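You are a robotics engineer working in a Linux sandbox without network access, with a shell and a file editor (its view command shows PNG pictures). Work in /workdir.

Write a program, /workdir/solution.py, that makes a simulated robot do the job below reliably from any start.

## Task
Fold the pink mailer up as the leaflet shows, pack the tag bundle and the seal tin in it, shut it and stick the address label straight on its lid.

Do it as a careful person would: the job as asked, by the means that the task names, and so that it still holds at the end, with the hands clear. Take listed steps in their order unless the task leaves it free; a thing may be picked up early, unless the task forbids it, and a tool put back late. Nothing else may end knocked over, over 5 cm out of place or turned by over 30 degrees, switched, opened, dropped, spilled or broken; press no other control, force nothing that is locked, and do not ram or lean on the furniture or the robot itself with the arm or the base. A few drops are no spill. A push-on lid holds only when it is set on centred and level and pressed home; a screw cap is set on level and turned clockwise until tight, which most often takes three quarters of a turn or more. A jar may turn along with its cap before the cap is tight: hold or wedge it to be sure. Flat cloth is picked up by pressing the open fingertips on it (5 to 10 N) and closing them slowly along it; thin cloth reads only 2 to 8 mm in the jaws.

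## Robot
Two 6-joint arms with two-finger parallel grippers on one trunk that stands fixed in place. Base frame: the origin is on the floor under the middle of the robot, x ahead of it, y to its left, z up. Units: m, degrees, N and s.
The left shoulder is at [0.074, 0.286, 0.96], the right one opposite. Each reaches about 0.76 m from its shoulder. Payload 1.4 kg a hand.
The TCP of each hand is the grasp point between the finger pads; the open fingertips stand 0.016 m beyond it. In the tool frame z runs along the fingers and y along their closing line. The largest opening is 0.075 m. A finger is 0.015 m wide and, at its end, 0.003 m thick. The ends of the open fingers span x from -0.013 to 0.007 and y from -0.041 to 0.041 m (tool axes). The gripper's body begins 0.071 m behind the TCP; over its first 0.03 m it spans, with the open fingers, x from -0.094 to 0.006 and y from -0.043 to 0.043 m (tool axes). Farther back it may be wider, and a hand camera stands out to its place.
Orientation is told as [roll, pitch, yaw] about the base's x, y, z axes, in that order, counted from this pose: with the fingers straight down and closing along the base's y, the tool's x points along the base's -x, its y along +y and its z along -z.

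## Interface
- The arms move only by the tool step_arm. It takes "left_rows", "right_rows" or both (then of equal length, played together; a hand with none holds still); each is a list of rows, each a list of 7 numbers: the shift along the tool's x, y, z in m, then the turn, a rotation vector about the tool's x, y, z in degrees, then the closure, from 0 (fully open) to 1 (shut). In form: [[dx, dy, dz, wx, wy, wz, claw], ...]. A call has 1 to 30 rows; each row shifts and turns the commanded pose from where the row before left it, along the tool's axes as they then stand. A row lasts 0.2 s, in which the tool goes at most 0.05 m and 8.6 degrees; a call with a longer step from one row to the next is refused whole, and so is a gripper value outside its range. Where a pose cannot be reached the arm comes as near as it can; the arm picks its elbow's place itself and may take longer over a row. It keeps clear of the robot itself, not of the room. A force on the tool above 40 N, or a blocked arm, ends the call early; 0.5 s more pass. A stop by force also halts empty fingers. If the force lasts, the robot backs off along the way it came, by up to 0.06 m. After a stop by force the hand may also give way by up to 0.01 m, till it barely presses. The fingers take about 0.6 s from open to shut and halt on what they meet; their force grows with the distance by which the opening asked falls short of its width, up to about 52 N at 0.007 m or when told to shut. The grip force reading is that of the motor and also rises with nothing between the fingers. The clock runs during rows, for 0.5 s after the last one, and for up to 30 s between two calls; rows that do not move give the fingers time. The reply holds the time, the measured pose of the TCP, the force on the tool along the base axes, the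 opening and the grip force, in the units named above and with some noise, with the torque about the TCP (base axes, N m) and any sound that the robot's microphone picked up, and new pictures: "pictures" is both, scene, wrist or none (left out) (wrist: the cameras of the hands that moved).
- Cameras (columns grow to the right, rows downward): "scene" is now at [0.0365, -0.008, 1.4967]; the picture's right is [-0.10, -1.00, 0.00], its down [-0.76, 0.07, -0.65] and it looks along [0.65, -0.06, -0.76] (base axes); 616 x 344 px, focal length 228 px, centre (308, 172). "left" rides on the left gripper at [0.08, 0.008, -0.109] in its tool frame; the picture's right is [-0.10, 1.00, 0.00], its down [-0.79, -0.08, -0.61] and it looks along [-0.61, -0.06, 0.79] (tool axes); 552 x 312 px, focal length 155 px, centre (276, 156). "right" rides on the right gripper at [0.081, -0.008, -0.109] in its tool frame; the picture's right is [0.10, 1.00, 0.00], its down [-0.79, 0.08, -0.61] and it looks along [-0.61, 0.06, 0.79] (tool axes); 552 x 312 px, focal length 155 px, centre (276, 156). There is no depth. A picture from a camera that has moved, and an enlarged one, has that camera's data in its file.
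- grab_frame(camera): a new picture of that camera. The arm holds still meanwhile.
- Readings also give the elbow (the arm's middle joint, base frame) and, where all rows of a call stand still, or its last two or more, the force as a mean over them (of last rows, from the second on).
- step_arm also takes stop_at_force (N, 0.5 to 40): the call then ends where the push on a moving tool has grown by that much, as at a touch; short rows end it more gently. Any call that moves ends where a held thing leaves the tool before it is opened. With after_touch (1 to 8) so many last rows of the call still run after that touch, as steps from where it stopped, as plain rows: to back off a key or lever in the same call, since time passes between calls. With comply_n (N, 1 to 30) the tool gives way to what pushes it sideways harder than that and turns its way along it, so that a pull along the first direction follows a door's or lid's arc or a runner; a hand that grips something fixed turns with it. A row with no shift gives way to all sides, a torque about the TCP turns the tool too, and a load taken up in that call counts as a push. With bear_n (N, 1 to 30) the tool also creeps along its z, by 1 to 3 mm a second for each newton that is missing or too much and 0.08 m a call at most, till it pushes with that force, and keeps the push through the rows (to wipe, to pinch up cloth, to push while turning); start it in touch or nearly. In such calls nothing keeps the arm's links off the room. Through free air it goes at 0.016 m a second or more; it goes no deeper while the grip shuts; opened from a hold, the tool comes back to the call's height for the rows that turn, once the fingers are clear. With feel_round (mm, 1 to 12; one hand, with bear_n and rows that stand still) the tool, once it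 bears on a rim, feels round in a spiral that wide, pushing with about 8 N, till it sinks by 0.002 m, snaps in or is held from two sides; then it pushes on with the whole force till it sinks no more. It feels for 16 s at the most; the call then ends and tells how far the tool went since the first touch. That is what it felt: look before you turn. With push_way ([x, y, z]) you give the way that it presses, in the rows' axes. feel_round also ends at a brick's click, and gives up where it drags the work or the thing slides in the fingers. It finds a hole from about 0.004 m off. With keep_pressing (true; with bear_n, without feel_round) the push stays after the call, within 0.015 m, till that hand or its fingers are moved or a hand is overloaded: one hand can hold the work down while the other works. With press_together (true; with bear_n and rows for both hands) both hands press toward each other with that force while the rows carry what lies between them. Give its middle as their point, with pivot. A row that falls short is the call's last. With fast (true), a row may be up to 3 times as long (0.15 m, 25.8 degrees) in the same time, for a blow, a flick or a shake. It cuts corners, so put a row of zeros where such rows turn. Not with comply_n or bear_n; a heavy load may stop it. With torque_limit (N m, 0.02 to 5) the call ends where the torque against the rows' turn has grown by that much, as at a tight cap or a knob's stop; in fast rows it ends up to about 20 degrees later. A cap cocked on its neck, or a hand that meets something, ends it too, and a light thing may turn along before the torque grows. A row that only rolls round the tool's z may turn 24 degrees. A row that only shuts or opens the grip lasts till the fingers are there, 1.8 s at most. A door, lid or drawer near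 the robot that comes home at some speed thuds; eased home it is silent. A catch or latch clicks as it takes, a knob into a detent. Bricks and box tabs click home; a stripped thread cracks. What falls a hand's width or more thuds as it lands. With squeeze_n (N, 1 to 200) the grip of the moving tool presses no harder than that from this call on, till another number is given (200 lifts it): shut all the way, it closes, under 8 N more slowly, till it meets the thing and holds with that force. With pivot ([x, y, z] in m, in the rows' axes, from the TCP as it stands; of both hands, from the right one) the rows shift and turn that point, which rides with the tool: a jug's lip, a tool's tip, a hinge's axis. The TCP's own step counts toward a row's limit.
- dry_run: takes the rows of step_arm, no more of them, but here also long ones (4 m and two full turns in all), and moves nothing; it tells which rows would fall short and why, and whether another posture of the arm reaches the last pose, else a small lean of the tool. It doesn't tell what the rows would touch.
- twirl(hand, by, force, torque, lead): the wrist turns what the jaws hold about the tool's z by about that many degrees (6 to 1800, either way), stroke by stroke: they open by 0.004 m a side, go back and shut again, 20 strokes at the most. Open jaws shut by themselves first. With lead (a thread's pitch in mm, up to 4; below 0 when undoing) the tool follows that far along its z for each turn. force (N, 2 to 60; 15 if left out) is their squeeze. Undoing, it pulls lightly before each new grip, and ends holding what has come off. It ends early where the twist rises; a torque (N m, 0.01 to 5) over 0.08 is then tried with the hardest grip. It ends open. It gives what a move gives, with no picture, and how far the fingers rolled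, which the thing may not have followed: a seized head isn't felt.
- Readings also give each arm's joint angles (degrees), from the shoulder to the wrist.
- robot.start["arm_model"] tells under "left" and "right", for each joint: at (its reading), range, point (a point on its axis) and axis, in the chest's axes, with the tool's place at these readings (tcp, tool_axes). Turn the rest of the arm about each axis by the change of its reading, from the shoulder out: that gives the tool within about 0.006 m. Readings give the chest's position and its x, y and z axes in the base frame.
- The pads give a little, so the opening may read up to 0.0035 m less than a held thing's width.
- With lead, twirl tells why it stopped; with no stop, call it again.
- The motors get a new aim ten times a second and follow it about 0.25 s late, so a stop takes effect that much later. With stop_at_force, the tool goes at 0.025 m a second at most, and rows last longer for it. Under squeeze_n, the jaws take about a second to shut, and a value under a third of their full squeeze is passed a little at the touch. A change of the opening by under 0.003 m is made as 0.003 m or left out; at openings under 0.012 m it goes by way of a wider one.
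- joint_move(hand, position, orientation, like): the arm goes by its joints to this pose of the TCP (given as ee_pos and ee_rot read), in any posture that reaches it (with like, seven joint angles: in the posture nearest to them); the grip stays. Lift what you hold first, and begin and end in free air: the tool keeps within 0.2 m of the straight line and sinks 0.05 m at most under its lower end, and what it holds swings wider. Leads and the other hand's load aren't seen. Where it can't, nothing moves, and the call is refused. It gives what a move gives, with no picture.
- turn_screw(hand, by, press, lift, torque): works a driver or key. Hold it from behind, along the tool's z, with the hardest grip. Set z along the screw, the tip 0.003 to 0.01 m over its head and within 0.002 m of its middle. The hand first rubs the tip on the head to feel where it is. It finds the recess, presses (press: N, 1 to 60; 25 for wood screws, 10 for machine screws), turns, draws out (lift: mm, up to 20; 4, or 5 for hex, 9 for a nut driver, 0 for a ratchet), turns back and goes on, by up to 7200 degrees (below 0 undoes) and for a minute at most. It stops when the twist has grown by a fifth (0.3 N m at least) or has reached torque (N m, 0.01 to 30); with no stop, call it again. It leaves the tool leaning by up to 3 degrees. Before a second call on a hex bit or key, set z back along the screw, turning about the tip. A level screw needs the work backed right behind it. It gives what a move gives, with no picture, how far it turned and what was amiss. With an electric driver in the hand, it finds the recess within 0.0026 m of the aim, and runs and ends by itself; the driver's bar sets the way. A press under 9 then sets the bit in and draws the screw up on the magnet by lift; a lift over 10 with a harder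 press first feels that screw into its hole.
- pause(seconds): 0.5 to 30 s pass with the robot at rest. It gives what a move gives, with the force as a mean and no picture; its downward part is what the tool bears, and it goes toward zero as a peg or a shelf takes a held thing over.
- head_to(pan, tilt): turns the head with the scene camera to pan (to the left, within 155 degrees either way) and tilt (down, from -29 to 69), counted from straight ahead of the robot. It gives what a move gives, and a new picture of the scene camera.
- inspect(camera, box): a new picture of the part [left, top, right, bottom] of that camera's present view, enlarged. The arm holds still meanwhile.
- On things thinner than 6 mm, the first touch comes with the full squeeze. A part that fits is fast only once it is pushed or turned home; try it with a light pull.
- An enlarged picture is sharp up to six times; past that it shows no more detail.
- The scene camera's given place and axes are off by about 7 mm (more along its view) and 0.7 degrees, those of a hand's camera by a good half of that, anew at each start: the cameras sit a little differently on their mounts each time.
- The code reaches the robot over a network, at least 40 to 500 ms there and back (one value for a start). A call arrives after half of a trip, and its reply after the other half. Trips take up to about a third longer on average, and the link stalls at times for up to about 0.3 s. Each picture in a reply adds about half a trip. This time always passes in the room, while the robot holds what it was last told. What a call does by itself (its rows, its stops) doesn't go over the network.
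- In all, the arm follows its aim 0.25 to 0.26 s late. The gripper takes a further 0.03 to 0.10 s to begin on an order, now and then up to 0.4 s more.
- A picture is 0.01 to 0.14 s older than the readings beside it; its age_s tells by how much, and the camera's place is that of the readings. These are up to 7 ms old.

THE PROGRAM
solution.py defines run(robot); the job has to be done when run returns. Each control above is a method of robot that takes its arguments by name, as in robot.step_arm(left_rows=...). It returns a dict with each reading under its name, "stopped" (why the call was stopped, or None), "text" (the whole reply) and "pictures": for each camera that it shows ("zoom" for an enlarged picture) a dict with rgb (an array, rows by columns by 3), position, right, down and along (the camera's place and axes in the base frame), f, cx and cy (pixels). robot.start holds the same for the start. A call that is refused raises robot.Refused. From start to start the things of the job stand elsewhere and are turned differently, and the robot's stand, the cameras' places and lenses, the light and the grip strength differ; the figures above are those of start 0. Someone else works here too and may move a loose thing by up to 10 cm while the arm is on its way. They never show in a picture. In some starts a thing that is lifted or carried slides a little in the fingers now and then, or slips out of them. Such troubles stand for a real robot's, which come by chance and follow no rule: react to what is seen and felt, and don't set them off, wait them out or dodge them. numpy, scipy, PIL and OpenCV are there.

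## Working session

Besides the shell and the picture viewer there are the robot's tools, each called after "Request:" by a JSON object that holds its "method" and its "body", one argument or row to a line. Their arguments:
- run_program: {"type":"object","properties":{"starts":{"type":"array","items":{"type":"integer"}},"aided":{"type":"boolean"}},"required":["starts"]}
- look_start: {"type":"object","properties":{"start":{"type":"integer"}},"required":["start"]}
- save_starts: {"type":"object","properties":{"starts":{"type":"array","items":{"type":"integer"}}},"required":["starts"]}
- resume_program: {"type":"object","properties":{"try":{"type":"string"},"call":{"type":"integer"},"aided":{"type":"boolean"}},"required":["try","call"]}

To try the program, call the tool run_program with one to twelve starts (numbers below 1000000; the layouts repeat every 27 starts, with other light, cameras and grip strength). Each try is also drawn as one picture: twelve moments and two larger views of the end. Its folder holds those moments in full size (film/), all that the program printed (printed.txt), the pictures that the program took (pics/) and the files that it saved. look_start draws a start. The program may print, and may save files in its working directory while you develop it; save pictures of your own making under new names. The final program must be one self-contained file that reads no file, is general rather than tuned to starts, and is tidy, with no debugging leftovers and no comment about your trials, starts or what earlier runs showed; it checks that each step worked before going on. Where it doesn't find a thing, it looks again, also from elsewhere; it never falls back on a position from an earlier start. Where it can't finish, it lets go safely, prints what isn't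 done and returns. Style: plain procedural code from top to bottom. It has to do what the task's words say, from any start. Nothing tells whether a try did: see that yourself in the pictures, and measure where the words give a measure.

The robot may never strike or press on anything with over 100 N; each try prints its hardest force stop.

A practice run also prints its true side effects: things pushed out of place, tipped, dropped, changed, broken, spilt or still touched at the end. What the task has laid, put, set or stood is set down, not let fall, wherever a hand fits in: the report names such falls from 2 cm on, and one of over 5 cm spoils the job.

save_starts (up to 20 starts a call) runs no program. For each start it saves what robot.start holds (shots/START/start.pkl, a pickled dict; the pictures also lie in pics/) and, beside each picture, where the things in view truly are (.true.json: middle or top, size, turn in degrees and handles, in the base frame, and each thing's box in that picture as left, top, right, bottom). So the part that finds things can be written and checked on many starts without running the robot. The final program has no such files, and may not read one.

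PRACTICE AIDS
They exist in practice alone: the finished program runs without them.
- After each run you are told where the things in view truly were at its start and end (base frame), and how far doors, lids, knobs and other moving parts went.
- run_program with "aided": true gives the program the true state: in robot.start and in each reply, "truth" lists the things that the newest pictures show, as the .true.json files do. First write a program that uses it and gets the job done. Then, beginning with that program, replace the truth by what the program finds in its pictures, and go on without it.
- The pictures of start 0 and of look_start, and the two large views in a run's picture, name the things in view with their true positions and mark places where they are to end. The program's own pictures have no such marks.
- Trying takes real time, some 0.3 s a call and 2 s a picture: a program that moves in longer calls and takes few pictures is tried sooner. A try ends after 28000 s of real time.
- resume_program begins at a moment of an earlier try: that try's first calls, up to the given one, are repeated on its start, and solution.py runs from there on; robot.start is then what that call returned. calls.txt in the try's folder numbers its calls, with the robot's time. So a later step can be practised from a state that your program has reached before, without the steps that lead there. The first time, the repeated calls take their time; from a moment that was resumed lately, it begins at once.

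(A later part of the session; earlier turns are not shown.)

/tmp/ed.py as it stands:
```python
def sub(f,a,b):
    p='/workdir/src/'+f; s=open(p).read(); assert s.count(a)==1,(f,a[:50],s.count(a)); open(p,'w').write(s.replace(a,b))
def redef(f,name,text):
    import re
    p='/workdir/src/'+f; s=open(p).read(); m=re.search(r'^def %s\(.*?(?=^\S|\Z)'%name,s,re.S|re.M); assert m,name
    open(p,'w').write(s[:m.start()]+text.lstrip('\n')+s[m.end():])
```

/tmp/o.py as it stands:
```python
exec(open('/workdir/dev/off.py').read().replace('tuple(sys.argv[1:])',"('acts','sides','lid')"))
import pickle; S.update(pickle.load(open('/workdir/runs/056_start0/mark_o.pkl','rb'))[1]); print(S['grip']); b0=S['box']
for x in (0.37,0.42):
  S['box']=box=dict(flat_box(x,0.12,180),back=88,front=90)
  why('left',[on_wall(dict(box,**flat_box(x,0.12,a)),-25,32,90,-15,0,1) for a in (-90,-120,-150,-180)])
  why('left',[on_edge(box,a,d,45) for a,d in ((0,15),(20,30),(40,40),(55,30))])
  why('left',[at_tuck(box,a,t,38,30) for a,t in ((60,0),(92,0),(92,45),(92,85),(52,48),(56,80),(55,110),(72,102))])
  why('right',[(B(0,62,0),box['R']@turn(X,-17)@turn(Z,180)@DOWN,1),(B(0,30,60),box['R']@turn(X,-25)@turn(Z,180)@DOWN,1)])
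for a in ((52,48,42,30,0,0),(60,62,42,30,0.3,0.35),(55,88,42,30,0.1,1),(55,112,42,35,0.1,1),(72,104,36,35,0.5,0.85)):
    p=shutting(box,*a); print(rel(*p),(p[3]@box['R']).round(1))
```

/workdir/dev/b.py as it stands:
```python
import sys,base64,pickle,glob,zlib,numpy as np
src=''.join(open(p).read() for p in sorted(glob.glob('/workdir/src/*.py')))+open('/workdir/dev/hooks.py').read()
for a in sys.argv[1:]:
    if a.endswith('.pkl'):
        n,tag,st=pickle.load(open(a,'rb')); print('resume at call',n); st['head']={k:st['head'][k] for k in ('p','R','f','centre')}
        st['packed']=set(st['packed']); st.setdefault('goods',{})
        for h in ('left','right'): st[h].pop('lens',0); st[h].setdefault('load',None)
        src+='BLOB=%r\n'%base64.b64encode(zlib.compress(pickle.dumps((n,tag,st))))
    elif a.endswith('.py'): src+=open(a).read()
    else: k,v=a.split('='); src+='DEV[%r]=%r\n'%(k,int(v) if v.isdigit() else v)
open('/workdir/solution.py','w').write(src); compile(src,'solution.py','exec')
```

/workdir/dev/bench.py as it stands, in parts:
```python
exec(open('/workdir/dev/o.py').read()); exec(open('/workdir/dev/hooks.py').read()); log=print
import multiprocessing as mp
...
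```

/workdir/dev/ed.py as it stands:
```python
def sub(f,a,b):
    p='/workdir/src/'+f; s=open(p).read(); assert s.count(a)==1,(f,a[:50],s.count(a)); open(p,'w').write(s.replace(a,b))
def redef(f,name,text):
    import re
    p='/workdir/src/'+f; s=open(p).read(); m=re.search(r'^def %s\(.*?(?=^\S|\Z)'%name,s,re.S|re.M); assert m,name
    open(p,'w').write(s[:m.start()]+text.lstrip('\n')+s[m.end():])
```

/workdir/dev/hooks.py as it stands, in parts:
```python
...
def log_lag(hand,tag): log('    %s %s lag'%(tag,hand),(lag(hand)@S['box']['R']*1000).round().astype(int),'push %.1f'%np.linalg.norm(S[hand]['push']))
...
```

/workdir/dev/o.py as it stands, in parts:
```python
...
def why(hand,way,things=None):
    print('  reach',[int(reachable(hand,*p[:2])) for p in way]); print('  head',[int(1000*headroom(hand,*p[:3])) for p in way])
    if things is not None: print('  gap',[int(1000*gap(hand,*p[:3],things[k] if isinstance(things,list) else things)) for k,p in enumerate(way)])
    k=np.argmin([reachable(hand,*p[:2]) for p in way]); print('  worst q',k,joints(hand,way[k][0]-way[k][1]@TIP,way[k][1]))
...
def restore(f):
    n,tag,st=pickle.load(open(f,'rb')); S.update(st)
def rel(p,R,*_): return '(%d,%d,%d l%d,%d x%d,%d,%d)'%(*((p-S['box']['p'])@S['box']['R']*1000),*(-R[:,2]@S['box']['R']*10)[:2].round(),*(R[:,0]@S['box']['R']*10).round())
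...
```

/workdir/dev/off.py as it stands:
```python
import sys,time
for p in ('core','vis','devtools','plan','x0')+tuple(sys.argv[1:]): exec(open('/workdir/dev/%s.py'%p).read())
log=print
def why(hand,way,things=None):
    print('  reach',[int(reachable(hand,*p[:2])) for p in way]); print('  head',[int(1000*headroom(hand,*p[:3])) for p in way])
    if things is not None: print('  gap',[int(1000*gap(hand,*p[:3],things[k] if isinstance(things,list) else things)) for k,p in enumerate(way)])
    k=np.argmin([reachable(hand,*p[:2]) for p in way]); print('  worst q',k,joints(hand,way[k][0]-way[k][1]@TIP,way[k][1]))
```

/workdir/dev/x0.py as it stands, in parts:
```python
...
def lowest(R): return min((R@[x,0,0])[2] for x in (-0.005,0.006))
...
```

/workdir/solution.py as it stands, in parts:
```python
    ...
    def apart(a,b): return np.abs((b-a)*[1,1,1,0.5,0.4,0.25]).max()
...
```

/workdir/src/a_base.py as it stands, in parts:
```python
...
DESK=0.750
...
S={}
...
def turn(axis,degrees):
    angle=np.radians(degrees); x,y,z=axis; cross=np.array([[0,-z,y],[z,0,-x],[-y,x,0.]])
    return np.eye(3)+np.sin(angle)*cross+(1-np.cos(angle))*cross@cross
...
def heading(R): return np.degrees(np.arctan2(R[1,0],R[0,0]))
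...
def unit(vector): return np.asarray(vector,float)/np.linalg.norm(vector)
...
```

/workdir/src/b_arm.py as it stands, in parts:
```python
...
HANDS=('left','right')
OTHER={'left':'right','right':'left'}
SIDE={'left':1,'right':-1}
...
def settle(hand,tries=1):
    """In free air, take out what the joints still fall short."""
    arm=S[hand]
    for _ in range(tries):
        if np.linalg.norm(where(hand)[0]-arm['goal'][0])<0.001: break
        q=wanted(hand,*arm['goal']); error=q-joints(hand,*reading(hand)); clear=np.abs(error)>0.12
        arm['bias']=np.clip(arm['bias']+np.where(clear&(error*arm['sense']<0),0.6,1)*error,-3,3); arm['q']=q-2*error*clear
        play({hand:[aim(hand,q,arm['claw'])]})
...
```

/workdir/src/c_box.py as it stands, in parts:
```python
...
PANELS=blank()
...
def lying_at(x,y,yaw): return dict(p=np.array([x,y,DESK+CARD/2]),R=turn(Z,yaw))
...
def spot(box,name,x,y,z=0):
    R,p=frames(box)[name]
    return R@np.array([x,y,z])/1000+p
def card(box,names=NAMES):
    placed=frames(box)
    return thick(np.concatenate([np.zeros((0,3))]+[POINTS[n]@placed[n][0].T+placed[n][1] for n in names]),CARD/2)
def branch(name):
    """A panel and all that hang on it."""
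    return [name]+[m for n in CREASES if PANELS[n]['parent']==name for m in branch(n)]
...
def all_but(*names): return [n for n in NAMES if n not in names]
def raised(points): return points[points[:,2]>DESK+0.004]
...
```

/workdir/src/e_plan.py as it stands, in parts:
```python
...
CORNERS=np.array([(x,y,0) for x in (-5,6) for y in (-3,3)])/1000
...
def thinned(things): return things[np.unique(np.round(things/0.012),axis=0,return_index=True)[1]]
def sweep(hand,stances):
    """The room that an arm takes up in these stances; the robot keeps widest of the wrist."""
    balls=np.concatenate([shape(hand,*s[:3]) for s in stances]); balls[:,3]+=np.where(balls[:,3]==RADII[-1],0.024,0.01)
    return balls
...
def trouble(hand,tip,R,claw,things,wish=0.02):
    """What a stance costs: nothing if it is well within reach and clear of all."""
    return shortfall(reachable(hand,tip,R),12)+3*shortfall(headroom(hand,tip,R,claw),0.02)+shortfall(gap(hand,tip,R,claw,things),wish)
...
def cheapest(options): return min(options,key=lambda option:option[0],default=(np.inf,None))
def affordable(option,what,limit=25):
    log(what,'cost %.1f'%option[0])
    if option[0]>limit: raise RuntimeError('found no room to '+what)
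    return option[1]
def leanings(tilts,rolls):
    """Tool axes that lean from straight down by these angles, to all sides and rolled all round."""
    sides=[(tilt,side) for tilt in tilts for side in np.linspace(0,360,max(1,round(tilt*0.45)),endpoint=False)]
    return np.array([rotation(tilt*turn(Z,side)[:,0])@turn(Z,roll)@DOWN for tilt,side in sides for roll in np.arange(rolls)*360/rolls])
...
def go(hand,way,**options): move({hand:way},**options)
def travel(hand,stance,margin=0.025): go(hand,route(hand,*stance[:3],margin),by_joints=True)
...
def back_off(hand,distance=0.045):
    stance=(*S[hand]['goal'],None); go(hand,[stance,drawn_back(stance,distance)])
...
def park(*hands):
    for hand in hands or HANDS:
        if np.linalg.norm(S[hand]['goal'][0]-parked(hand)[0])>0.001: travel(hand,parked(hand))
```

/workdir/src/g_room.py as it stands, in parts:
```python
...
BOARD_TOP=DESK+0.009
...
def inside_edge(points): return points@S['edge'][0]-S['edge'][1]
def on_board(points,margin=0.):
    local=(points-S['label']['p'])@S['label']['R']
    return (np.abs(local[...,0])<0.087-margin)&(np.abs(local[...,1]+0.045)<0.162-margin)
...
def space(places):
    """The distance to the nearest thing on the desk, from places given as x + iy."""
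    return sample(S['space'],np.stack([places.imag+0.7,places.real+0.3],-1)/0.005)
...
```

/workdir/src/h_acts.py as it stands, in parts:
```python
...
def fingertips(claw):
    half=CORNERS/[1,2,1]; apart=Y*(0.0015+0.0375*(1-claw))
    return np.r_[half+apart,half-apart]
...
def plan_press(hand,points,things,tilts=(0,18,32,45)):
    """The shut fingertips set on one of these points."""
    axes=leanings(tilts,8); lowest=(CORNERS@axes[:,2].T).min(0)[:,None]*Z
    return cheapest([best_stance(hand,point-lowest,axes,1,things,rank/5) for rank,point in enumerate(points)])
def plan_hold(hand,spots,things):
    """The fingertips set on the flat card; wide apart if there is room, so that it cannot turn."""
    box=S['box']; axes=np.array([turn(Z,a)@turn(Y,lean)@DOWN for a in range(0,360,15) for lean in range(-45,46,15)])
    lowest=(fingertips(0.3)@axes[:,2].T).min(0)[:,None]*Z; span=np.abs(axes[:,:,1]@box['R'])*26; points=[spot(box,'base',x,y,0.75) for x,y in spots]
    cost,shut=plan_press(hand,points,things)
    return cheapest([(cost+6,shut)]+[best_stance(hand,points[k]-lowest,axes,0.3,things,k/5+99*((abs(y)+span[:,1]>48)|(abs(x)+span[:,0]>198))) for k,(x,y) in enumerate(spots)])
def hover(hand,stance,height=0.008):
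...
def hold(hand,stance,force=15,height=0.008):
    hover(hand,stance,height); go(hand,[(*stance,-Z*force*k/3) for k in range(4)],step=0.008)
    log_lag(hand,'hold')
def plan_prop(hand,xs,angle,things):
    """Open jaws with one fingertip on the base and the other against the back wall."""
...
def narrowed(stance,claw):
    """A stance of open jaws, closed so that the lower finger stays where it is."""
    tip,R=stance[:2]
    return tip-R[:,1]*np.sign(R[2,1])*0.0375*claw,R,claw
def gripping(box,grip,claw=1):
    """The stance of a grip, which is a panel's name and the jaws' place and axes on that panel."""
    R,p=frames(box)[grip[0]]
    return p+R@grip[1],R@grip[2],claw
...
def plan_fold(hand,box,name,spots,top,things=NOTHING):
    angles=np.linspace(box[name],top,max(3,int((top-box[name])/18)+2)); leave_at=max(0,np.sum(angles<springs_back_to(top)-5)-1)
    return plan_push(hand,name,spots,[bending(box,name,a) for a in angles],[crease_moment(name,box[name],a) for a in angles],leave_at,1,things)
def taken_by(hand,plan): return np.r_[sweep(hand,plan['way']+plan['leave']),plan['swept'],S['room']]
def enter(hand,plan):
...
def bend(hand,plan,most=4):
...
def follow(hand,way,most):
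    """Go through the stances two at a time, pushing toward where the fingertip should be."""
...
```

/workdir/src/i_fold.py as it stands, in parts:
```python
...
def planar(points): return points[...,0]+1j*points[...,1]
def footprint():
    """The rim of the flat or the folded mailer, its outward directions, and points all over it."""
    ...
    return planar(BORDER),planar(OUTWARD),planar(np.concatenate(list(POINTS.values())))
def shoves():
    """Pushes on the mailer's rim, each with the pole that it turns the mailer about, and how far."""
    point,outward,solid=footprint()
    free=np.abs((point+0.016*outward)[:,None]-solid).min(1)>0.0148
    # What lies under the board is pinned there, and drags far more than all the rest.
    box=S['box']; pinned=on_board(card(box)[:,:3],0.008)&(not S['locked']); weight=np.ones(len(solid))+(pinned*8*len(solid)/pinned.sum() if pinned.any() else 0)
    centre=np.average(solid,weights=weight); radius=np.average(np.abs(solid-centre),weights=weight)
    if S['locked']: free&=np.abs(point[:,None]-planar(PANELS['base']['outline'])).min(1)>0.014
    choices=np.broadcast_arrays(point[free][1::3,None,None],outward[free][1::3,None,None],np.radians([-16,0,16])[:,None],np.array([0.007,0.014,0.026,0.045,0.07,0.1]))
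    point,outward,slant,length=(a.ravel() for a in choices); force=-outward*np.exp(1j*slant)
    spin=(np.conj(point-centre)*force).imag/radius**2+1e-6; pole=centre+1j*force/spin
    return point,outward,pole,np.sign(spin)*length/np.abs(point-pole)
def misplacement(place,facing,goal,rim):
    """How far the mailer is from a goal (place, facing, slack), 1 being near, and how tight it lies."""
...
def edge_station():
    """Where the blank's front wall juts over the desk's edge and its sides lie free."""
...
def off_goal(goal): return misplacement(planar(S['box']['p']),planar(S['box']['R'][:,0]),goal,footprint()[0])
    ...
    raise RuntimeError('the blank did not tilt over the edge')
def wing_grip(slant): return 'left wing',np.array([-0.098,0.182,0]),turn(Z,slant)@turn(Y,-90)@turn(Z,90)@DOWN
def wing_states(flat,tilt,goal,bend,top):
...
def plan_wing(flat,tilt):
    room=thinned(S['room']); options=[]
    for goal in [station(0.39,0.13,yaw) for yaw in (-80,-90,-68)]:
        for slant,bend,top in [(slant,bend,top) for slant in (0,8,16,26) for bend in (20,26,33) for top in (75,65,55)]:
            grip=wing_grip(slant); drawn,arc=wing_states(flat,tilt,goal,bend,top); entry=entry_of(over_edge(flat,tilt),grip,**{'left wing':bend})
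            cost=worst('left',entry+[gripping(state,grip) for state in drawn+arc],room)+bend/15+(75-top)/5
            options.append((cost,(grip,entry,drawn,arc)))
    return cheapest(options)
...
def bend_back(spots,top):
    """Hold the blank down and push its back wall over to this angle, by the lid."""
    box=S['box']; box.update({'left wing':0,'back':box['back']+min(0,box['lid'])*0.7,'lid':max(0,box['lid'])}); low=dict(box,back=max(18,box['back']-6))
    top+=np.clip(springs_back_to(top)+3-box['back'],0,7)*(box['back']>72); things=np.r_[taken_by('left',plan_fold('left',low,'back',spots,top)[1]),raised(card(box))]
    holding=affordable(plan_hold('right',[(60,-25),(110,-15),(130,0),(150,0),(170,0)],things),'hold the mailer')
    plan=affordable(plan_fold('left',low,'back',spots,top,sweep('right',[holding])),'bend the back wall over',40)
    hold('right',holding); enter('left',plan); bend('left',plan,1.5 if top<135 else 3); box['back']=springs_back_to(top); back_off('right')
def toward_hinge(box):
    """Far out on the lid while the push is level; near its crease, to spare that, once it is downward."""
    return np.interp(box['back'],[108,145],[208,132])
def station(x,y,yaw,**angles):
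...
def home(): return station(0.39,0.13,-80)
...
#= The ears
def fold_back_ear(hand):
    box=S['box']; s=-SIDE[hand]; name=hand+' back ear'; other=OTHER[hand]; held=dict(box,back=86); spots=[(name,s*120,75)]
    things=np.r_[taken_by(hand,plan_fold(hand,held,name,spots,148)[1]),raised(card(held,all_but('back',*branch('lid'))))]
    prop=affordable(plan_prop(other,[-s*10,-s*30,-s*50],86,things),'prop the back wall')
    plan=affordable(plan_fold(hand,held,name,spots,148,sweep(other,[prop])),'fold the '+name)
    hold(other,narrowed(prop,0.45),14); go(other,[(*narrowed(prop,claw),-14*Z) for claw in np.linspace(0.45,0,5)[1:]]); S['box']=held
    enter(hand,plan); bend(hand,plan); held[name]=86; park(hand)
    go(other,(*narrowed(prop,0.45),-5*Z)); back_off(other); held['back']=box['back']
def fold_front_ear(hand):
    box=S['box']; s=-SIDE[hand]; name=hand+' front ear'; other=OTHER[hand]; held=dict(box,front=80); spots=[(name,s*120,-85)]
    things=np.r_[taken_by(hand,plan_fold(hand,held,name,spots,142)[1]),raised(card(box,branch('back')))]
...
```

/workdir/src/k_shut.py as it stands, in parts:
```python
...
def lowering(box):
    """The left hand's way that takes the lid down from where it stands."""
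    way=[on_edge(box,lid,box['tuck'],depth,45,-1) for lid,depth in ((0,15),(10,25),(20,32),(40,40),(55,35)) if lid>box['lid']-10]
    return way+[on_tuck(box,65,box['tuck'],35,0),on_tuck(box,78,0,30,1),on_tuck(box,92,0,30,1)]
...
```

View /tmp/m.png

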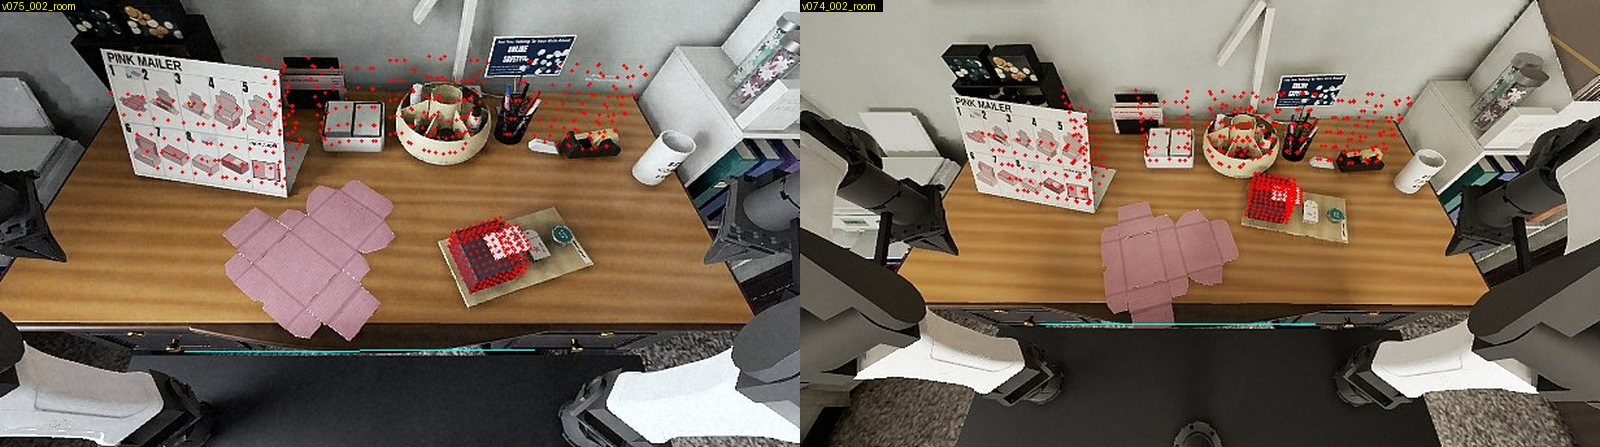

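```bash
cd /workdir; cp -r src /tmp/src_092; cat > /tmp/e.py <<'E'
exec(open('/workdir/dev/ed.py').read())
redef('i_fold.py','shoves','''
def shoves():
    """Pushes on the mailer's rim, each with the pole that it turns the mailer about, and how far."""
    point,outward,solid=footprint(); centre=solid.mean(); radius=np.abs(solid-centre).mean()
    free=np.abs((point+0.016*outward)[:,None]-solid).min(1)>0.0148
    if S['locked']: free&=np.abs(point[:,None]-planar(PANELS['base']['outline'])).min(1)>0.014
    choices=np.broadcast_arrays(point[free][1::3,None,None],outward[free][1::3,None,None],np.radians([-16,0,16])[:,None],np.array([0.007,0.014,0.026,0.045,0.07,0.1]))
    point,outward,slant,length=(a.ravel() for a in choices); force=-outward*np.exp(1j*slant)
    spin=(np.conj(point-centre)*force).imag/radius**2+1e-6; pole=centre+1j*force/spin
    return point,outward,pole,np.sign(spin)*length/np.abs(point-pole)
''')
redef('i_fold.py','nudge','''
def plan_stroke(hand,points,things):
    """The shut fingertips' way through these points."""
    axes=leanings((0,22,42),6); lowest=(CORNERS@axes[:,2].T).min(0)[:,None]*Z
    costs=np.max([trouble(hand,point-lowest,axes,1,things) for point in (points[0],points[0]+0.04*Z,points[-1])],0)/2+1-axes[:,2,2]**2; k=costs.argmin()
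    return costs[k],(hand,points-lowest[k],axes[k])
def stroke(hand,tips,R,most=4):
    down=0*Z if S['locked'] else -Z; end=tips[-1]-(0.014 if S['locked'] else 0.006)*unit(tips[-1]-tips[-2]); way=[(b,R,1,1.5*unit(b-a)+2*down) for a,b in zip(tips,tips[1:])]
    travel(hand,(tips[0]+0.04*Z,R,1)); go(hand,(tips[0]+0.006*Z,R,1)); settle(hand)
    go(hand,[(tips[0],R,1,down*k/2) for k in range(5)],step=0.003); follow(hand,way[:1]+way+way[-1:]*4,most)
    log_lag(hand,'nudge')
    go(hand,[(end,R,1,down),(end+0.04*Z,R,1)])
def under_board(box): return 0 if S['locked'] else on_board(card(box)[:,:3],-0.004).sum()
def swing_clear():
    """Pin the blank under a finger, and turn it about that to draw it out from under the board."""
    box=S['box']; pivot=spot(box,'base',95,0,0.75)
    def swung(angle): return dict(box,p=pivot+turn(Z,angle)@(box['p']-pivot),R=turn(Z,angle)@box['R'])
    angle=3+min(range(0,22,3),key=lambda angle:under_board(swung(angle))); states=[swung(part) for part in np.linspace(0,angle,6)]
    points=np.array([spot(box,'base',-185,66,-0.75)]+[spot(state,'base',-185,55,-0.75) for state in states])
    pushing=affordable(plan_stroke('left',points,thinned(S['room'])),'swing the blank clear')
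    hold('right',affordable(plan_press('right',[pivot],np.r_[sweep('left',[(tip,pushing[2],1) for tip in pushing[1]]),S['room']]),'pin the blank'),22)
    stroke(*pushing,8); back_off('right'); S['maybe']=[box]; S['box']=states[-1]
def nudge(goal):
    """Push the mailer once by its rim, looking two pushes ahead."""
    if under_board(S['box'])>6: return swing_clear()
    box=S['box']; place,facing=planar(box['p']),planar(box['R'][:,0]); now,tight=off_goal(goal); height,wide=(0.044,0.008) if S['locked'] else (0,0)
    point,outward,pole,angle=shoves(); rim=np.unique(point)[::2]; spin=np.exp(1j*angle); shift=pole*(1-spin); room=thinned(S['room']); options=[]
    places,facings=place+facing*shift,facing*spin; after,tighter=misplacement(places,facings,goal,rim)
    first=np.argsort(after+1000*np.maximum(0,tighter-max(tight,0.01)))[:200]; onward=places[first,None]+facings[first,None]*shift,facings[first,None]*spin
    second=np.argsort(misplacement(*onward,goal,rim[:1])[0],1)[:,:40]; later=misplacement(*(np.take_along_axis(a,second,1) for a in onward),goal,rim)[0].min(1)
    for i,cost in sorted(zip(first,np.minimum(after[first],0.75*later+0.25*after[first]+0.3)),key=lambda pair:pair[1]):
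        if cost>cheapest(options)[0]: break
        line=place+facing*np.r_[point[i]+(0.014+2*wide)*outward[i],pole[i]+(point[i]+(0.004+wide/2)*outward[i]-pole[i])*np.exp(1j*angle[i]*np.linspace(0,1,5))]
        points=np.c_[line.real,line.imag,np.full(6,DESK+height)]
        if space(line).min()<0.012 or inside_edge(points).min()<0.012: continue
        more,pushing=cheapest([plan_stroke(hand,points,room) for hand in HANDS])
        if more<4: options.append((cost+more,(i,pushing)))
    i,pushing=affordable(cheapest(options),'push the mailer',np.inf if options else 0)
    log('nudge',pushing[0],'now %.1f'%now,np.round(point[i]*1000),'to',np.round(places[i]*1000),np.degrees(np.angle(facings[i])).round())
    stroke(*pushing); box.update(lying_at(places[i].real,places[i].imag,np.degrees(np.angle(facings[i]))))
''')
redef('i_fold.py','station','''
def crowding(box):
    """By how much the mailer lies too near to other things."""
    balls=card(box); low=balls[balls[:,2]<BOARD_TOP+0.005]
    return max(0,0.03-space(planar(low)).min(),0.02-(cdist(balls[:,:3],S['room'][:,:3])-S['room'][:,3]).min())
def station(x,y,yaw,**angles):
    """The mailer at a place near (x, y) that leaves it on the desk and clear of other things."""
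    states=[dict(S['box'],**lying_at(max(x+dx,S['edge'][1]+0.07),y+dy,yaw),**angles) for dx in (0,-0.015,-0.03,-0.045) for dy in np.arange(-0.04,0.12,0.01)]
    return min(states,key=lambda state:5*crowding(state)+np.hypot(*(state['p'][:2]-[x,y])))
''')
sub('i_fold.py',"""for yaw in (-80,-90,-68)]:
""","""for yaw in (-80,-90,-68)]:
        tight=400*crowding(goal)
""")
sub('i_fold.py',"room)+bend/15+(75-top)/5","room)+tight+bend/15+(75-top)/5")
sub('i_fold.py',"hold('right',holding); enter('left',plan)","hold('right',holding,20); enter('left',plan)")
sub('i_fold.py',"[108,145],[208,132])","[108,142],[208,120])")
sub('h_acts.py',"lowest=(fingertips(0.3)@axes[:,2].T).min(0)[:,None]*Z; span=np.abs(axes[:,:,1]@box['R'])*26;","lowest=(fingertips(0.1)@axes[:,2].T).min(0)[:,None]*Z; span=np.abs(axes[:,:,1]@box['R'])*35;")
sub('h_acts.py',"axes,0.3,things,k/5+99*((abs(y)+span[:,1]>48)|(abs(x)+span[:,0]>198)))","axes,0.1,things,k/5+99*((abs(y)+span[:,1]>44)|(abs(x)+span[:,0]>195)))")
redef('i_fold.py','fold_back_ear','''
def fold_back_ear(hand):
    box=S['box']; s=-SIDE[hand]; name=hand+' back ear'; other=OTHER[hand]; held=dict(box,back=min(box['back'],73)); spots=[(name,s*120,75)]
    things=np.r_[taken_by(hand,plan_fold(hand,held,name,spots,148)[1]),raised(card(held,all_but('back',*branch('lid'))))]
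    prop=affordable(plan_prop(other,[-s*10,-s*30,-s*50],80,things),'prop the back wall',45)
    plan=affordable(plan_fold(hand,held,name,spots,148,sweep(other,[prop])),'fold the '+name)
    hold(other,narrowed(prop,0.45),14); go(other,[(*narrowed(prop,claw),-14*Z) for claw in np.linspace(0.45,0,5)[1:]]); S['box']=held
    enter(hand,plan); bend(hand,plan); held[name]=86; park(hand)
    go(other,(*narrowed(prop,0.45),-5*Z)); back_off(other)
''')
sub('k_shut.py',"for lid,depth in ((0,15),(10,25)","for lid,depth in ((-24,12),(-12,12),(0,15),(10,25)")
E
python3 /tmp/e.py; cat > /tmp/t.py <<'E'
exec(open('/workdir/dev/o.py').read())
log=lambda *a:None
for f in sorted(glob.glob('runs/092_start*/mark_back.pkl')):
    restore(f); g=edge_station(); flat=S['box']=dict(S['box'],**lying_at(g[0].real,g[0].imag,np.degrees(np.angle(g[1])))); t=time.time()
    c,(grip,entry,drawn,arc)=plan_wing(flat,20); goal=arc[-1]; t=time.time()-t
    box=S['box']=dict(goal,back=31,**{'left wing':0}); low=dict(box,back=25); spots=[('tuck',-55,235),('lid',-68,212)]
    c2,p=plan_fold('left',low,'back',spots,108); things=np.r_[taken_by('left',p),raised(card(box))]; c3,h=plan_hold('right',[(60,-25),(110,-15),(130,0),(150,0),(170,0)],things)
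    S['box']=dict(box,back=50,front=46); box=S['box']=home(); low=dict(box,back=44)
    c4,p=plan_fold('left',low,'back',[('lid',-66,toward_hinge)],152); things=np.r_[taken_by('left',p),raised(card(box))]; c5,h2=plan_hold('right',[(60,-25),(110,-15),(130,0),(150,0),(170,0)],things)
    print(f[5:16],'wing %.1f'%c,(goal['p'][:2]*1000).round(),round(heading(goal['R'])),'crowd %.0f'%(1000*crowding(dict(goal,back=0))),'top',goal['back'],'half %.1f %.1f'%(c2,c3),rel(*h),h[2],'home',(box['p'][:2]*1000).round(),'over %.1f %.1f'%(c4,c5),rel(*h2),h2[2],'%.1fs'%t)
restore('runs/092_start11/mark_back.pkl'); print(under_board(S['box']))
box=S['box']; pivot=spot(box,'base',95,0,0.75); print([under_board(dict(box,p=pivot+turn(Z,a)@(box['p']-pivot),R=turn(Z,a)@box['R'])) for a in range(0,31,3)])
E
python3 /tmp/t.py
```

```text
092_start11 wing 3.7 [405. 130.] -80 crowd 0 top 65.0 half 1.7 3.2 (169,0,4 l6,-3 x6,-3,-7) 0.1 home [405. 130.] over 1.3 3.2 (169,0,4 l7,-1 x7,-1,-7) 0.1 0.9s
092_start12 wing 4.3 [360. 120.] -80 crowd 0 top 75.0 half 3.7 5.5 (154,-31,3 l-3,-4 x6,7,5) 0.1 home [390. 130.] over 2.2 6.9 (169,0,2 l3,2 x-1,-10,2) 1 1.0s
092_start13 wing 2.3 [375. 160.] -68 crowd 0 top 75.0 half 1.8 3.2 (134,25,4 l6,-3 x6,-3,-7) 0.1 home [390. 130.] over 2.7 3.2 (169,0,4 l7,-1 x7,-1,-7) 0.1 0.8s
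092_start15 wing 1.7 [390. 180.] -68 crowd 0 top 75.0 half 1.5 4.1 (56,4,4 l2,-7 x2,-7,-7) 0.1 home [375. 170.] over 1.4 6.9 (169,0,2 l3,2 x-1,-10,2) 1 0.7s
092_start17 wing 17.2 [390. 130.] -68 crowd 0 top 65.0 half 30.0 4.2 (166,35,4 l6,-3 x6,-3,-7) 0.1 home [390. 130.] over 11.2 3.3 (169,0,4 l7,-1 x7,-1,-7) 0.1 0.9s
092_start2/ wing 1.8 [390. 120.] -80 crowd 0 top 75.0 half 2.4 4.0 (69,-26,4 l1,-7 x1,-7,-7) 0.1 home [390. 130.] over 1.3 5.6 (169,0,2 l2,1 x-8,-6,3) 0.1 0.8s
092_start4/ wing 6.2 [414. 210.] -80 crowd 0 top 55.0 half 3.5 3.7 (60,-25,4 l1,-7 x1,-7,-7) 0.1 home [414. 210.] over 3.5 6.8 (169,0,1 l3,-1 x-2,-10,0) 1 0.7s
092_start7/ wing 4.2 [390. 210.] -68 crowd 0 top 65.0 half 1.5 3.2 (160,60,4 l6,-3 x6,-3,-7) 0.1 home [367. 200.] over 1.5 3.2 (169,0,4 l7,-1 x7,-1,-7) 0.1 0.7s
48
[np.int64(48), np.int64(33), np.int64(19), np.int64(15), np.int64(13), np.int64(10), np.int64(6), np.int64(2), np.int64(0), np.int64(0), np.int64(0)]
```

```bash
cd /workdir; sed -i 's/return cheapest(\[(cost+6,shut)\]/return cheapest([(cost+15,shut)]/' src/h_acts.py; cat > /tmp/t2.py <<'E'
exec(open('/workdir/dev/o.py').read())
log=lambda *a:None
restore('runs/092_start17/mark_back.pkl'); print(S['edge']); F=S['fixed']; print(np.round(F[(F[:,2]<DESK+0.03)&(F[:,0]<0.64)][:,:2],2).tolist())
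g=edge_station(); flat=S['box']=dict(S['box'],**lying_at(g[0].real,g[0].imag,np.degrees(np.angle(g[1])))); print(flat['p'])
c,(grip,entry,drawn,arc)=plan_wing(flat,20); way=entry+[gripping(s,grip) for s in drawn+arc]; why('left',way,S['room'])
E
python3 /tmp/t2.py; python3 /tmp/t.py | cut -c1-200 | head -8
```

```text
(array([1.  , 0.03, 0.  ]), np.float64(0.18174230671359726))
[[0.54, 0.36], [0.54, 0.37], [0.54, 0.4], [0.55, 0.36], [0.55, 0.41], [0.55, 0.44], [0.56, 0.48], [0.56, 0.51], [0.57, 0.55], [0.58, 0.58], [0.58, 0.36], [0.58, 0.6], [0.58, 0.62], [0.62, 0.35]]
[0.238 0.127 0.751]
  reach [24, 25, 25, 27, 29, 32, 33, 34, 28, 0]
  head [75, 75, 88, 102, 94, 83, 55, 51, 42, 29]
  gap [47, 35, 40, 34, 13, -2, 4, 21, 48, 88]
  worst q 9 [ 18.171  27.943  68.442 -86.785 -52.381 -13.242]
092_start11 wing 3.7 [405. 130.] -80 crowd 0 top 65.0 half 1.7 3.2 (169,0,4 l6,-3 x6,-3,-7) 0.1 home [405. 130.] over 1.3 3.2 (169,0,4 l7,-1 x7,-1,-7) 0.1 0.9s
092_start12 wing 4.3 [360. 120.] -80 crowd 0 top 75.0 half 3.7 5.5 (154,-31,3 l-3,-4 x6,7,5) 0.1 home [390. 130.] over 2.2 10.8 (169,0,2 l2,1 x-8,-6,3) 0.1 1.0s
092_start13 wing 2.3 [375. 160.] -68 crowd 0 top 75.0 half 1.8 3.2 (134,25,4 l6,-3 x6,-3,-7) 0.1 home [390. 130.] over 2.7 3.2 (169,0,4 l7,-1 x7,-1,-7) 0.1 0.8s
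092_start15 wing 1.7 [390. 180.] -68 crowd 0 top 75.0 half 1.5 4.1 (56,4,4 l2,-7 x2,-7,-7) 0.1 home [375. 170.] over 1.4 10.6 (169,0,4 l5,-5 x5,-5,-7) 0.1 0.8s
092_start17 wing 17.2 [390. 130.] -68 crowd 0 top 65.0 half 30.0 4.2 (166,35,4 l6,-3 x6,-3,-7) 0.1 home [390. 130.] over 11.2 3.3 (169,0,4 l7,-1 x7,-1,-7) 0.1 0.9s
092_start2/ wing 1.8 [390. 120.] -80 crowd 0 top 75.0 half 2.4 4.0 (69,-26,4 l1,-7 x1,-7,-7) 0.1 home [390. 130.] over 1.3 5.6 (169,0,2 l2,1 x-8,-6,3) 0.1 0.8s
092_start4/ wing 6.2 [414. 210.] -80 crowd 0 top 55.0 half 3.5 3.7 (60,-25,4 l1,-7 x1,-7,-7) 0.1 home [414. 210.] over 3.5 8.6 (169,0,4 l5,-5 x5,-5,-7) 0.1 0.7s
092_start7/ wing 4.2 [390. 210.] -68 crowd 0 top 65.0 half 1.5 3.2 (160,60,4 l6,-3 x6,-3,-7) 0.1 home [367. 200.] over 1.5 3.2 (169,0,4 l7,-1 x7,-1,-7) 0.1 0.7s
```

```bash
cd /workdir; cat > /tmp/e.py <<'E'
exec(open('/workdir/dev/ed.py').read())
redef('i_fold.py','crowding','''
def crowding(box):
    """By how much the mailer, or the left hand at work beside its lid, is too near to other things."""
    balls=card(box); low=balls[balls[:,2]<BOARD_TOP+0.005]; apart=cdist(np.r_[balls[:,:3],[spot(box,'base',-190,170,90)]],S['room'][:,:3])-S['room'][:,3]
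    return max(0,0.03-space(planar(low)).min(),0.02-apart.min(),(0.11-apart[-1].min())/2)
''')
sub('i_fold.py',"np.arange(-0.04,0.12,0.01)","np.arange(-0.05,0.12,0.01)")
E
python3 /tmp/e.py; python3 /tmp/t.py | cut -c1-200 | head -8; sed -i 's/"lean"//' dev/hooks.py; python3 dev/b.py once=2; grep -c '' solution.py
```

```text
092_start11 wing 3.7 [405. 130.] -80 crowd 0 top 65.0 half 1.7 3.2 (169,0,4 l6,-3 x6,-3,-7) 0.1 home [405. 130.] over 1.3 3.2 (169,0,4 l7,-1 x7,-1,-7) 0.1 0.9s
092_start12 wing 2.0 [345. 120.] -80 crowd 0 top 75.0 half 2.8 5.5 (159,-1,3 l-3,-4 x6,7,5) 0.1 home [345. 130.] over 1.0 14.3 (149,0,2 l2,1 x-9,-3,3) 0.1 1.0s
092_start13 wing 2.3 [375. 160.] -68 crowd 0 top 75.0 half 1.8 3.2 (126,42,4 l6,-3 x6,-3,-7) 0.1 home [375. 120.] over 1.7 3.2 (169,0,4 l7,-1 x7,-1,-7) 0.1 0.9s
092_start15 wing 1.7 [390. 180.] -68 crowd 0 top 75.0 half 1.5 4.1 (56,4,4 l2,-7 x2,-7,-7) 0.1 home [375. 170.] over 1.4 10.6 (169,0,4 l5,-5 x5,-5,-7) 0.1 0.9s
092_start17 wing 7.3 [345. 130.] -68 crowd 5 top 65.0 half 5.2 3.2 (117,44,4 l6,-3 x6,-3,-7) 0.1 home [345.  80.] over 1.8 3.2 (169,0,4 l7,-1 x7,-1,-7) 0.1 1.0s
092_start2/ wing 1.8 [390. 120.] -80 crowd 0 top 75.0 half 2.4 4.0 (69,-26,4 l1,-7 x1,-7,-7) 0.1 home [390. 130.] over 1.3 5.6 (169,0,2 l2,1 x-8,-6,3) 0.1 0.9s
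092_start4/ wing 6.2 [414. 210.] -80 crowd 0 top 55.0 half 3.5 3.7 (60,-25,4 l1,-7 x1,-7,-7) 0.1 home [414. 210.] over 3.5 8.6 (169,0,4 l5,-5 x5,-5,-7) 0.1 0.8s
092_start7/ wing 4.2 [390. 210.] -68 crowd 0 top 65.0 half 1.5 3.2 (160,60,4 l6,-3 x6,-3,-7) 0.1 home [367. 200.] over 1.5 3.2 (169,0,4 l7,-1 x7,-1,-7) 0.1 0.7s
1501
```

```bash
cd /workdir; cat > /tmp/e.py <<'E'
exec(open('/workdir/dev/ed.py').read())
sub('i_fold.py',"(0.11-apart[-1].min())/2)","(0.11-apart[-1].min())/2*(box['back']<66))")
sub('i_fold.py',"or the left hand at work beside its lid, is","or the left hand that is to raise its lid, is")
E
python3 /tmp/e.py; python3 dev/b.py once=2
```

```text
(no output)
```

Request:
{"method": "run_program", "body": {
  "starts": [2,4,7,11,12,13,15,17,0,16,21,26],
  "aided": true
}}

```text
start 2: the program ran to its end; ended at 968 s after 420 calls; force stops 0; side effects: none; picture: runs/093_start2/film.png
truly, at the start (base frame, m): pink mailer middle [0.4, 0.095, 0.751], turned -115.0 degrees; tag bundle middle [0.546, -0.283, 0.768], turned 75.0 degrees; pink mailer inside top [0.404, 0.093, 0.752], turned -115.0 degrees; seal tin middle [0.621, -0.303, 0.767], turned 75.0 degrees; address label middle [0.459, -0.259, 0.834], turned 75.0 degrees; pink mailer right front ear middle [0.279, 0.033, 0.751], turned to -0.0 degrees (shut 90.0, open 0.0); pink mailer front wall middle [0.324, 0.131, 0.751], turned to 0.0 degrees (shut 90.0, open 0.0); pink mailer right outer wall middle [0.351, -0.009, 0.751], turned to -0.0 degrees (shut 90.0, open 0.0); pink mailer right wall top middle [0.337, -0.037, 0.751], turned to -0.0 degrees (shut 90.0, open 0.0); pink mailer right inner wall middle [0.324, -0.065, 0.751], turned to 0.0 degrees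 (shut 90.0, open 0.0); pink mailer right back ear middle [0.429, -0.038, 0.751], turned to 0.0 degrees (shut 90.0, open 0.0); pink mailer left front ear middle [0.372, 0.228, 0.751], turned to -0.0 degrees (shut 90.0, open 0.0); pink mailer back wall middle [0.477, 0.058, 0.751], turned to -0.0 degrees (shut 90.0, open 0.0); pink mailer left outer wall middle [0.45, 0.199, 0.751], turned to -0.0 degrees (shut 90.0, open 0.0); pink mailer left wall top middle [0.463, 0.227, 0.751], turned to 0.0 degrees (shut 90.0, open 0.0); pink mailer right lid wing middle [0.512, -0.068, 0.751], turned to 0.0 degrees (shut 90.0, open 0.0)
truly, at the end (base frame, m): pink mailer middle [0.389, 0.148, 0.751], turned -91.0 degrees; tag bundle middle [0.546, -0.283, 0.768], turned 75.0 degrees; pink mailer inside top [0.393, 0.148, 0.752], turned -91.0 degrees; seal tin middle [0.621, -0.303, 0.767], turned 75.0 degrees; address label middle [0.459, -0.259, 0.834], turned 75.0 degrees; pink mailer left lid wing middle [0.459, 0.246, 0.864], turned to 6.0 degrees (shut 90.0, open 0.0); pink mailer left wall top middle [0.39, 0.232, 0.809], turned to 91.8 degrees (shut 90.0, open 0.0); label feeder middle [0.42, -0.248, 0.796], turned 75.0 degrees; pink mailer left front ear middle [0.358, 0.232, 0.779], turned to 89.5 degrees (shut 90.0, open 0.0); pink mailer left outer wall middle [0.39, 0.234, 0.78], turned to 89.6 degrees (shut 90.0, open 0.0); pink mailer left inner wall middle [0.39, 0.229, 0.78], turned to 88.7 degrees (shut 90.0, open 0.0); pink mailer left back ear middle [0.421, 0.231, 0.779], turned to 89.5 degrees (shut 90.0, open 0.0); pink mailer tuck flap middle [0.48, 0.147, 0.94], turned to 0.2 degrees (shut 90.0, open 0.0); swap goods board middle [0.503, -0.271,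 0.754], turned 75.0 degrees; pink mailer lid middle [0.46, 0.147, 0.862], turned to -13.9 degrees (shut 90.0, open 0.0); pink mailer front wall middle [0.332, 0.149, 0.78], turned to 89.2 degrees (shut 90.0, open 0.0)
truly, parts that move: pink mailer right front ear turns from 90 (shut) to 0 (open) degrees: -0 at the start, -0 to 142.8 on the way, 89.5 at the end; pink mailer front wall turns from 90 (shut) to 0 (open) degrees: 0 at the start, -7.1 to 90 on the way, 89.2 at the end; pink mailer right outer wall turns from 90 (shut) to 0 (open) degrees: -0 at the start, -0.1 to 90.5 on the way, 89.6 at the end; pink mailer right wall top turns from 90 (shut) to 0 (open) degrees: -0 at the start, -0.2 to 104.4 on the way, 96.4 at the end; pink mailer right inner wall turns from 90 (shut) to 0 (open) degrees: 0 at the start, 0 to 108.3 on the way, 84 at the end; pink mailer right back ear turns from 90 (shut) to 0 (open) degrees: 0 at the start, -14.8 to 148.4 on the way, 89.5 at the end; pink mailer left front ear turns from 90 (shut) to 0 (open) degrees: -0 at the start, -0 to 150.8 on the way, 89.5 at the end; pink mailer back wall turns from 90 (shut) to 0 (open) degrees: -0 at the start, -1.3 to 147.7 on the way, 89 at the end
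While trying to close the right side, the arms were stopped: out of reach.
While letting go, the arms were stopped: stopped in row 1 (left hand): the arm was blocked (arm near the other arm); the commanded pose is now the measured one.
While letting go, the arms were stopped: out of reach.
While letting go, the arms were stopped: out of reach.
While trying to close the right side, the arms were stopped: out of reach.

start 4: the program ran to its end; ended at 1613 s after 701 calls; force stops 0; side effects: none; picture: runs/093_start4/film.png
truly, at the start (base frame, m): pink mailer middle [0.462, 0.206, 0.751], turned -123.0 degrees; tag bundle middle [0.636, -0.149, 0.768], turned 81.0 degrees; pink mailer inside top [0.465, 0.203, 0.752], turned -123.0 degrees; seal tin middle [0.712, -0.161, 0.767], turned 81.0 degrees; address label middle [0.546, -0.135, 0.834], turned 81.0 degrees; pink mailer right front ear middle [0.333, 0.16, 0.751], turned to -0.0 degrees (shut 90.0, open 0.0); pink mailer right wall top middle [0.382, 0.083, 0.751], turned to -0.0 degrees (shut 90.0, open 0.0); pink mailer right outer wall middle [0.399, 0.109, 0.751], turned to -0.0 degrees (shut 90.0, open 0.0); pink mailer right inner wall middle [0.365, 0.057, 0.751], turned to -0.0 degrees (shut 90.0, open 0.0); pink mailer front wall middle [0.391, 0.252, 0.751], turned to 0.0 degrees (shut 90.0, open 0.0); pink mailer right back ear middle [0.473, 0.07, 0.751], turned to 0.0 degrees (shut 90.0, open 0.0); pink mailer back wall middle [0.533, 0.159, 0.751], turned to -0.0 degrees (shut 90.0, open 0.0); pink mailer left front ear middle [0.451, 0.342, 0.751], turned to -0.0 degrees (shut 90.0, open 0.0); pink mailer left outer wall middle [0.524, 0.302, 0.751], turned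 to -0.0 degrees (shut 90.0, open 0.0); pink mailer right lid wing middle [0.551, 0.03, 0.751], turned to 0.0 degrees (shut 90.0, open 0.0); pink mailer lid middle [0.603, 0.114, 0.751], turned to 0.0 degrees (shut 90.0, open 0.0)
truly, at the end (base frame, m): pink mailer middle [0.414, 0.139, 0.751], turned -87.0 degrees; tag bundle middle [0.411, 0.172, 0.761], turned 23.0 degrees; pink mailer inside top [0.418, 0.14, 0.752], turned -87.0 degrees; seal tin middle [0.708, -0.165, 0.767], turned 83.0 degrees; address label middle [0.546, -0.135, 0.834], turned 81.0 degrees; pink mailer left lid wing middle [0.472, 0.241, 0.865], turned to 18.5 degrees (shut 90.0, open 0.0); pink mailer left wall top middle [0.409, 0.223, 0.809], turned to 90.1 degrees (shut 90.0, open 0.0); pink mailer left front ear middle [0.377, 0.221, 0.779], turned to 89.5 degrees (shut 90.0, open 0.0); pink mailer left outer wall middle [0.408, 0.225, 0.78], turned to 89.6 degrees (shut 90.0, open 0.0); pink mailer left inner wall middle [0.409, 0.221, 0.781], turned to 90.3 degrees (shut 90.0, open 0.0); pink mailer left back ear middle [0.44, 0.225, 0.779], turned to 89.5 degrees (shut 90.0, open 0.0); pink mailer tuck flap middle [0.505, 0.145, 0.94], turned to 0.2 degrees (shut 90.0, open 0.0); pink mailer front wall middle [0.357, 0.136, 0.78], turned to 89.6 degrees (shut 90.0, open 0.0); pink mailer lid middle [0.484, 0.144, 0.862], turned to -14.2 degrees (shut 90.0, open 0.0)
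truly, parts that move: pink mailer right front ear turns from 90 (shut) to 0 (open) degrees: -0 at the start, -0 to 147.3 on the way, 89.5 at the end; pink mailer right wall top turns from 90 (shut) to 0 (open) degrees: -0 at the start, -0.2 to 101.5 on the way, 89.2 at the end; pink mailer right outer wall turns from 90 (shut) to 0 (open) degrees: -0 at the start, -0.2 to 90.5 on the way, 89.5 at the end; pink mailer right inner wall turns from 90 (shut) to 0 (open) degrees: -0 at the start, -0 to 105.5 on the way, 90.1 at the end; pink mailer front wall turns from 90 (shut) to 0 (open) degrees: 0 at the start, -8.4 to 89.9 on the way, 89.6 at the end; pink mailer right back ear turns from 90 (shut) to 0 (open) degrees: 0 at the start, -14.4 to 145.1 on the way, 89.5 at the end; pink mailer back wall turns from 90 (shut) to 0 (open) degrees: -0 at the start, -0.8 to 147.5 on the way, 89.3 at the end; pink mailer left front ear turns from 90 (shut) to 0 (open) degrees: -0 at the start, -0 to 147.9 on the way, 89.5 at the end
While trying to pack the seal tin, the seal tin could not be lined up.
While trying to pack the seal tin, the seal tin could not be lined up.

start 7: the program ran to its end; ended at 1524 s after 762 calls; force stops 0; side effects: none; picture: runs/093_start7/film.png
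truly, at the start (base frame, m): pink mailer middle [0.415, 0.256, 0.751], turned -106.0 degrees; tag bundle middle [0.506, -0.145, 0.768], turned -171.0 degrees; pink mailer inside top [0.419, 0.255, 0.752], turned -106.0 degrees; seal tin middle [0.495, -0.069, 0.767], turned -171.0 degrees; address label middle [0.52, -0.235, 0.834], turned -171.0 degrees; pink mailer right front ear middle [0.305, 0.176, 0.751], turned to -0.0 degrees (shut 90.0, open 0.0); pink mailer right outer wall middle [0.383, 0.145, 0.751], turned to -0.0 degrees (shut 90.0, open 0.0); pink mailer front wall middle [0.334, 0.28, 0.751], turned to -0.0 degrees (shut 90.0, open 0.0); pink mailer right wall top middle [0.374, 0.115, 0.751], turned to 0.0 degrees (shut 90.0, open 0.0); pink mailer right inner wall middle [0.365, 0.086, 0.751], turned to 0.0 degrees (shut 90.0, open 0.0); pink mailer right back ear middle [0.465, 0.129, 0.751], turned to 0.0 degrees (shut 90.0, open 0.0); pink mailer back wall middle [0.497, 0.232, 0.751], turned to -0.0 degrees (shut 90.0, open 0.0); pink mailer left front ear middle [0.366, 0.383, 0.751], turned to -0.0 degrees (shut 90.0, open 0.0); pink mailer left outer wall middle [0.448, 0.366, 0.751], turned to -0.0 degrees (shut 90.0, open 0.0); pink mailer left wall top middle [0.457, 0.396, 0.751], turned to 0.0 degrees (shut 90.0, open 0.0); pink mailer right lid wing middle [0.551, 0.112, 0.751], turned to 0.0 degrees (shut 90.0, open 0.0)
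truly, at the end (base frame, m): pink mailer middle [0.383, 0.106, 0.751], turned 171.0 degrees; tag bundle middle [0.416, 0.116, 0.761], turned 88.0 degrees; pink mailer inside top [0.383, 0.102, 0.752], turned 171.0 degrees; seal tin middle [0.365, 0.138, 0.76], turned -179.0 degrees; address label middle [0.52, -0.235, 0.834], turned -171.0 degrees; pink mailer tuck flap middle [0.392, 0.159, 0.796], turned to 96.1 degrees (shut 90.0, open 0.0); pink mailer right front ear middle [0.306, 0.15, 0.778], turned to 89.5 degrees (shut 90.0, open 0.0); pink mailer front wall middle [0.392, 0.161, 0.78], turned to 90.0 degrees (shut 90.0, open 0.0); label feeder middle [0.526, -0.275, 0.796], turned -171.0 degrees; pink mailer right wall top middle [0.301, 0.119, 0.809], turned to 88.9 degrees (shut 90.0, open 0.0); pink mailer right lid wing middle [0.307, 0.121, 0.794], turned to 88.8 degrees (shut 90.0, open 0.0); pink mailer right outer wall middle [0.298, 0.119, 0.78], turned to 89.5 degrees (shut 90.0, open 0.0); pink mailer right inner wall middle [0.304, 0.118, 0.781], turned to 90.4 degrees (shut 90.0, open 0.0); pink mailer lid middle [0.383, 0.105, 0.816], turned to 82.7 degrees (shut 90.0, open 0.0); pink mailer right back ear middle [0.296, 0.088, 0.778], turned to 89.5 degrees (shut 90.0, open 0.0)
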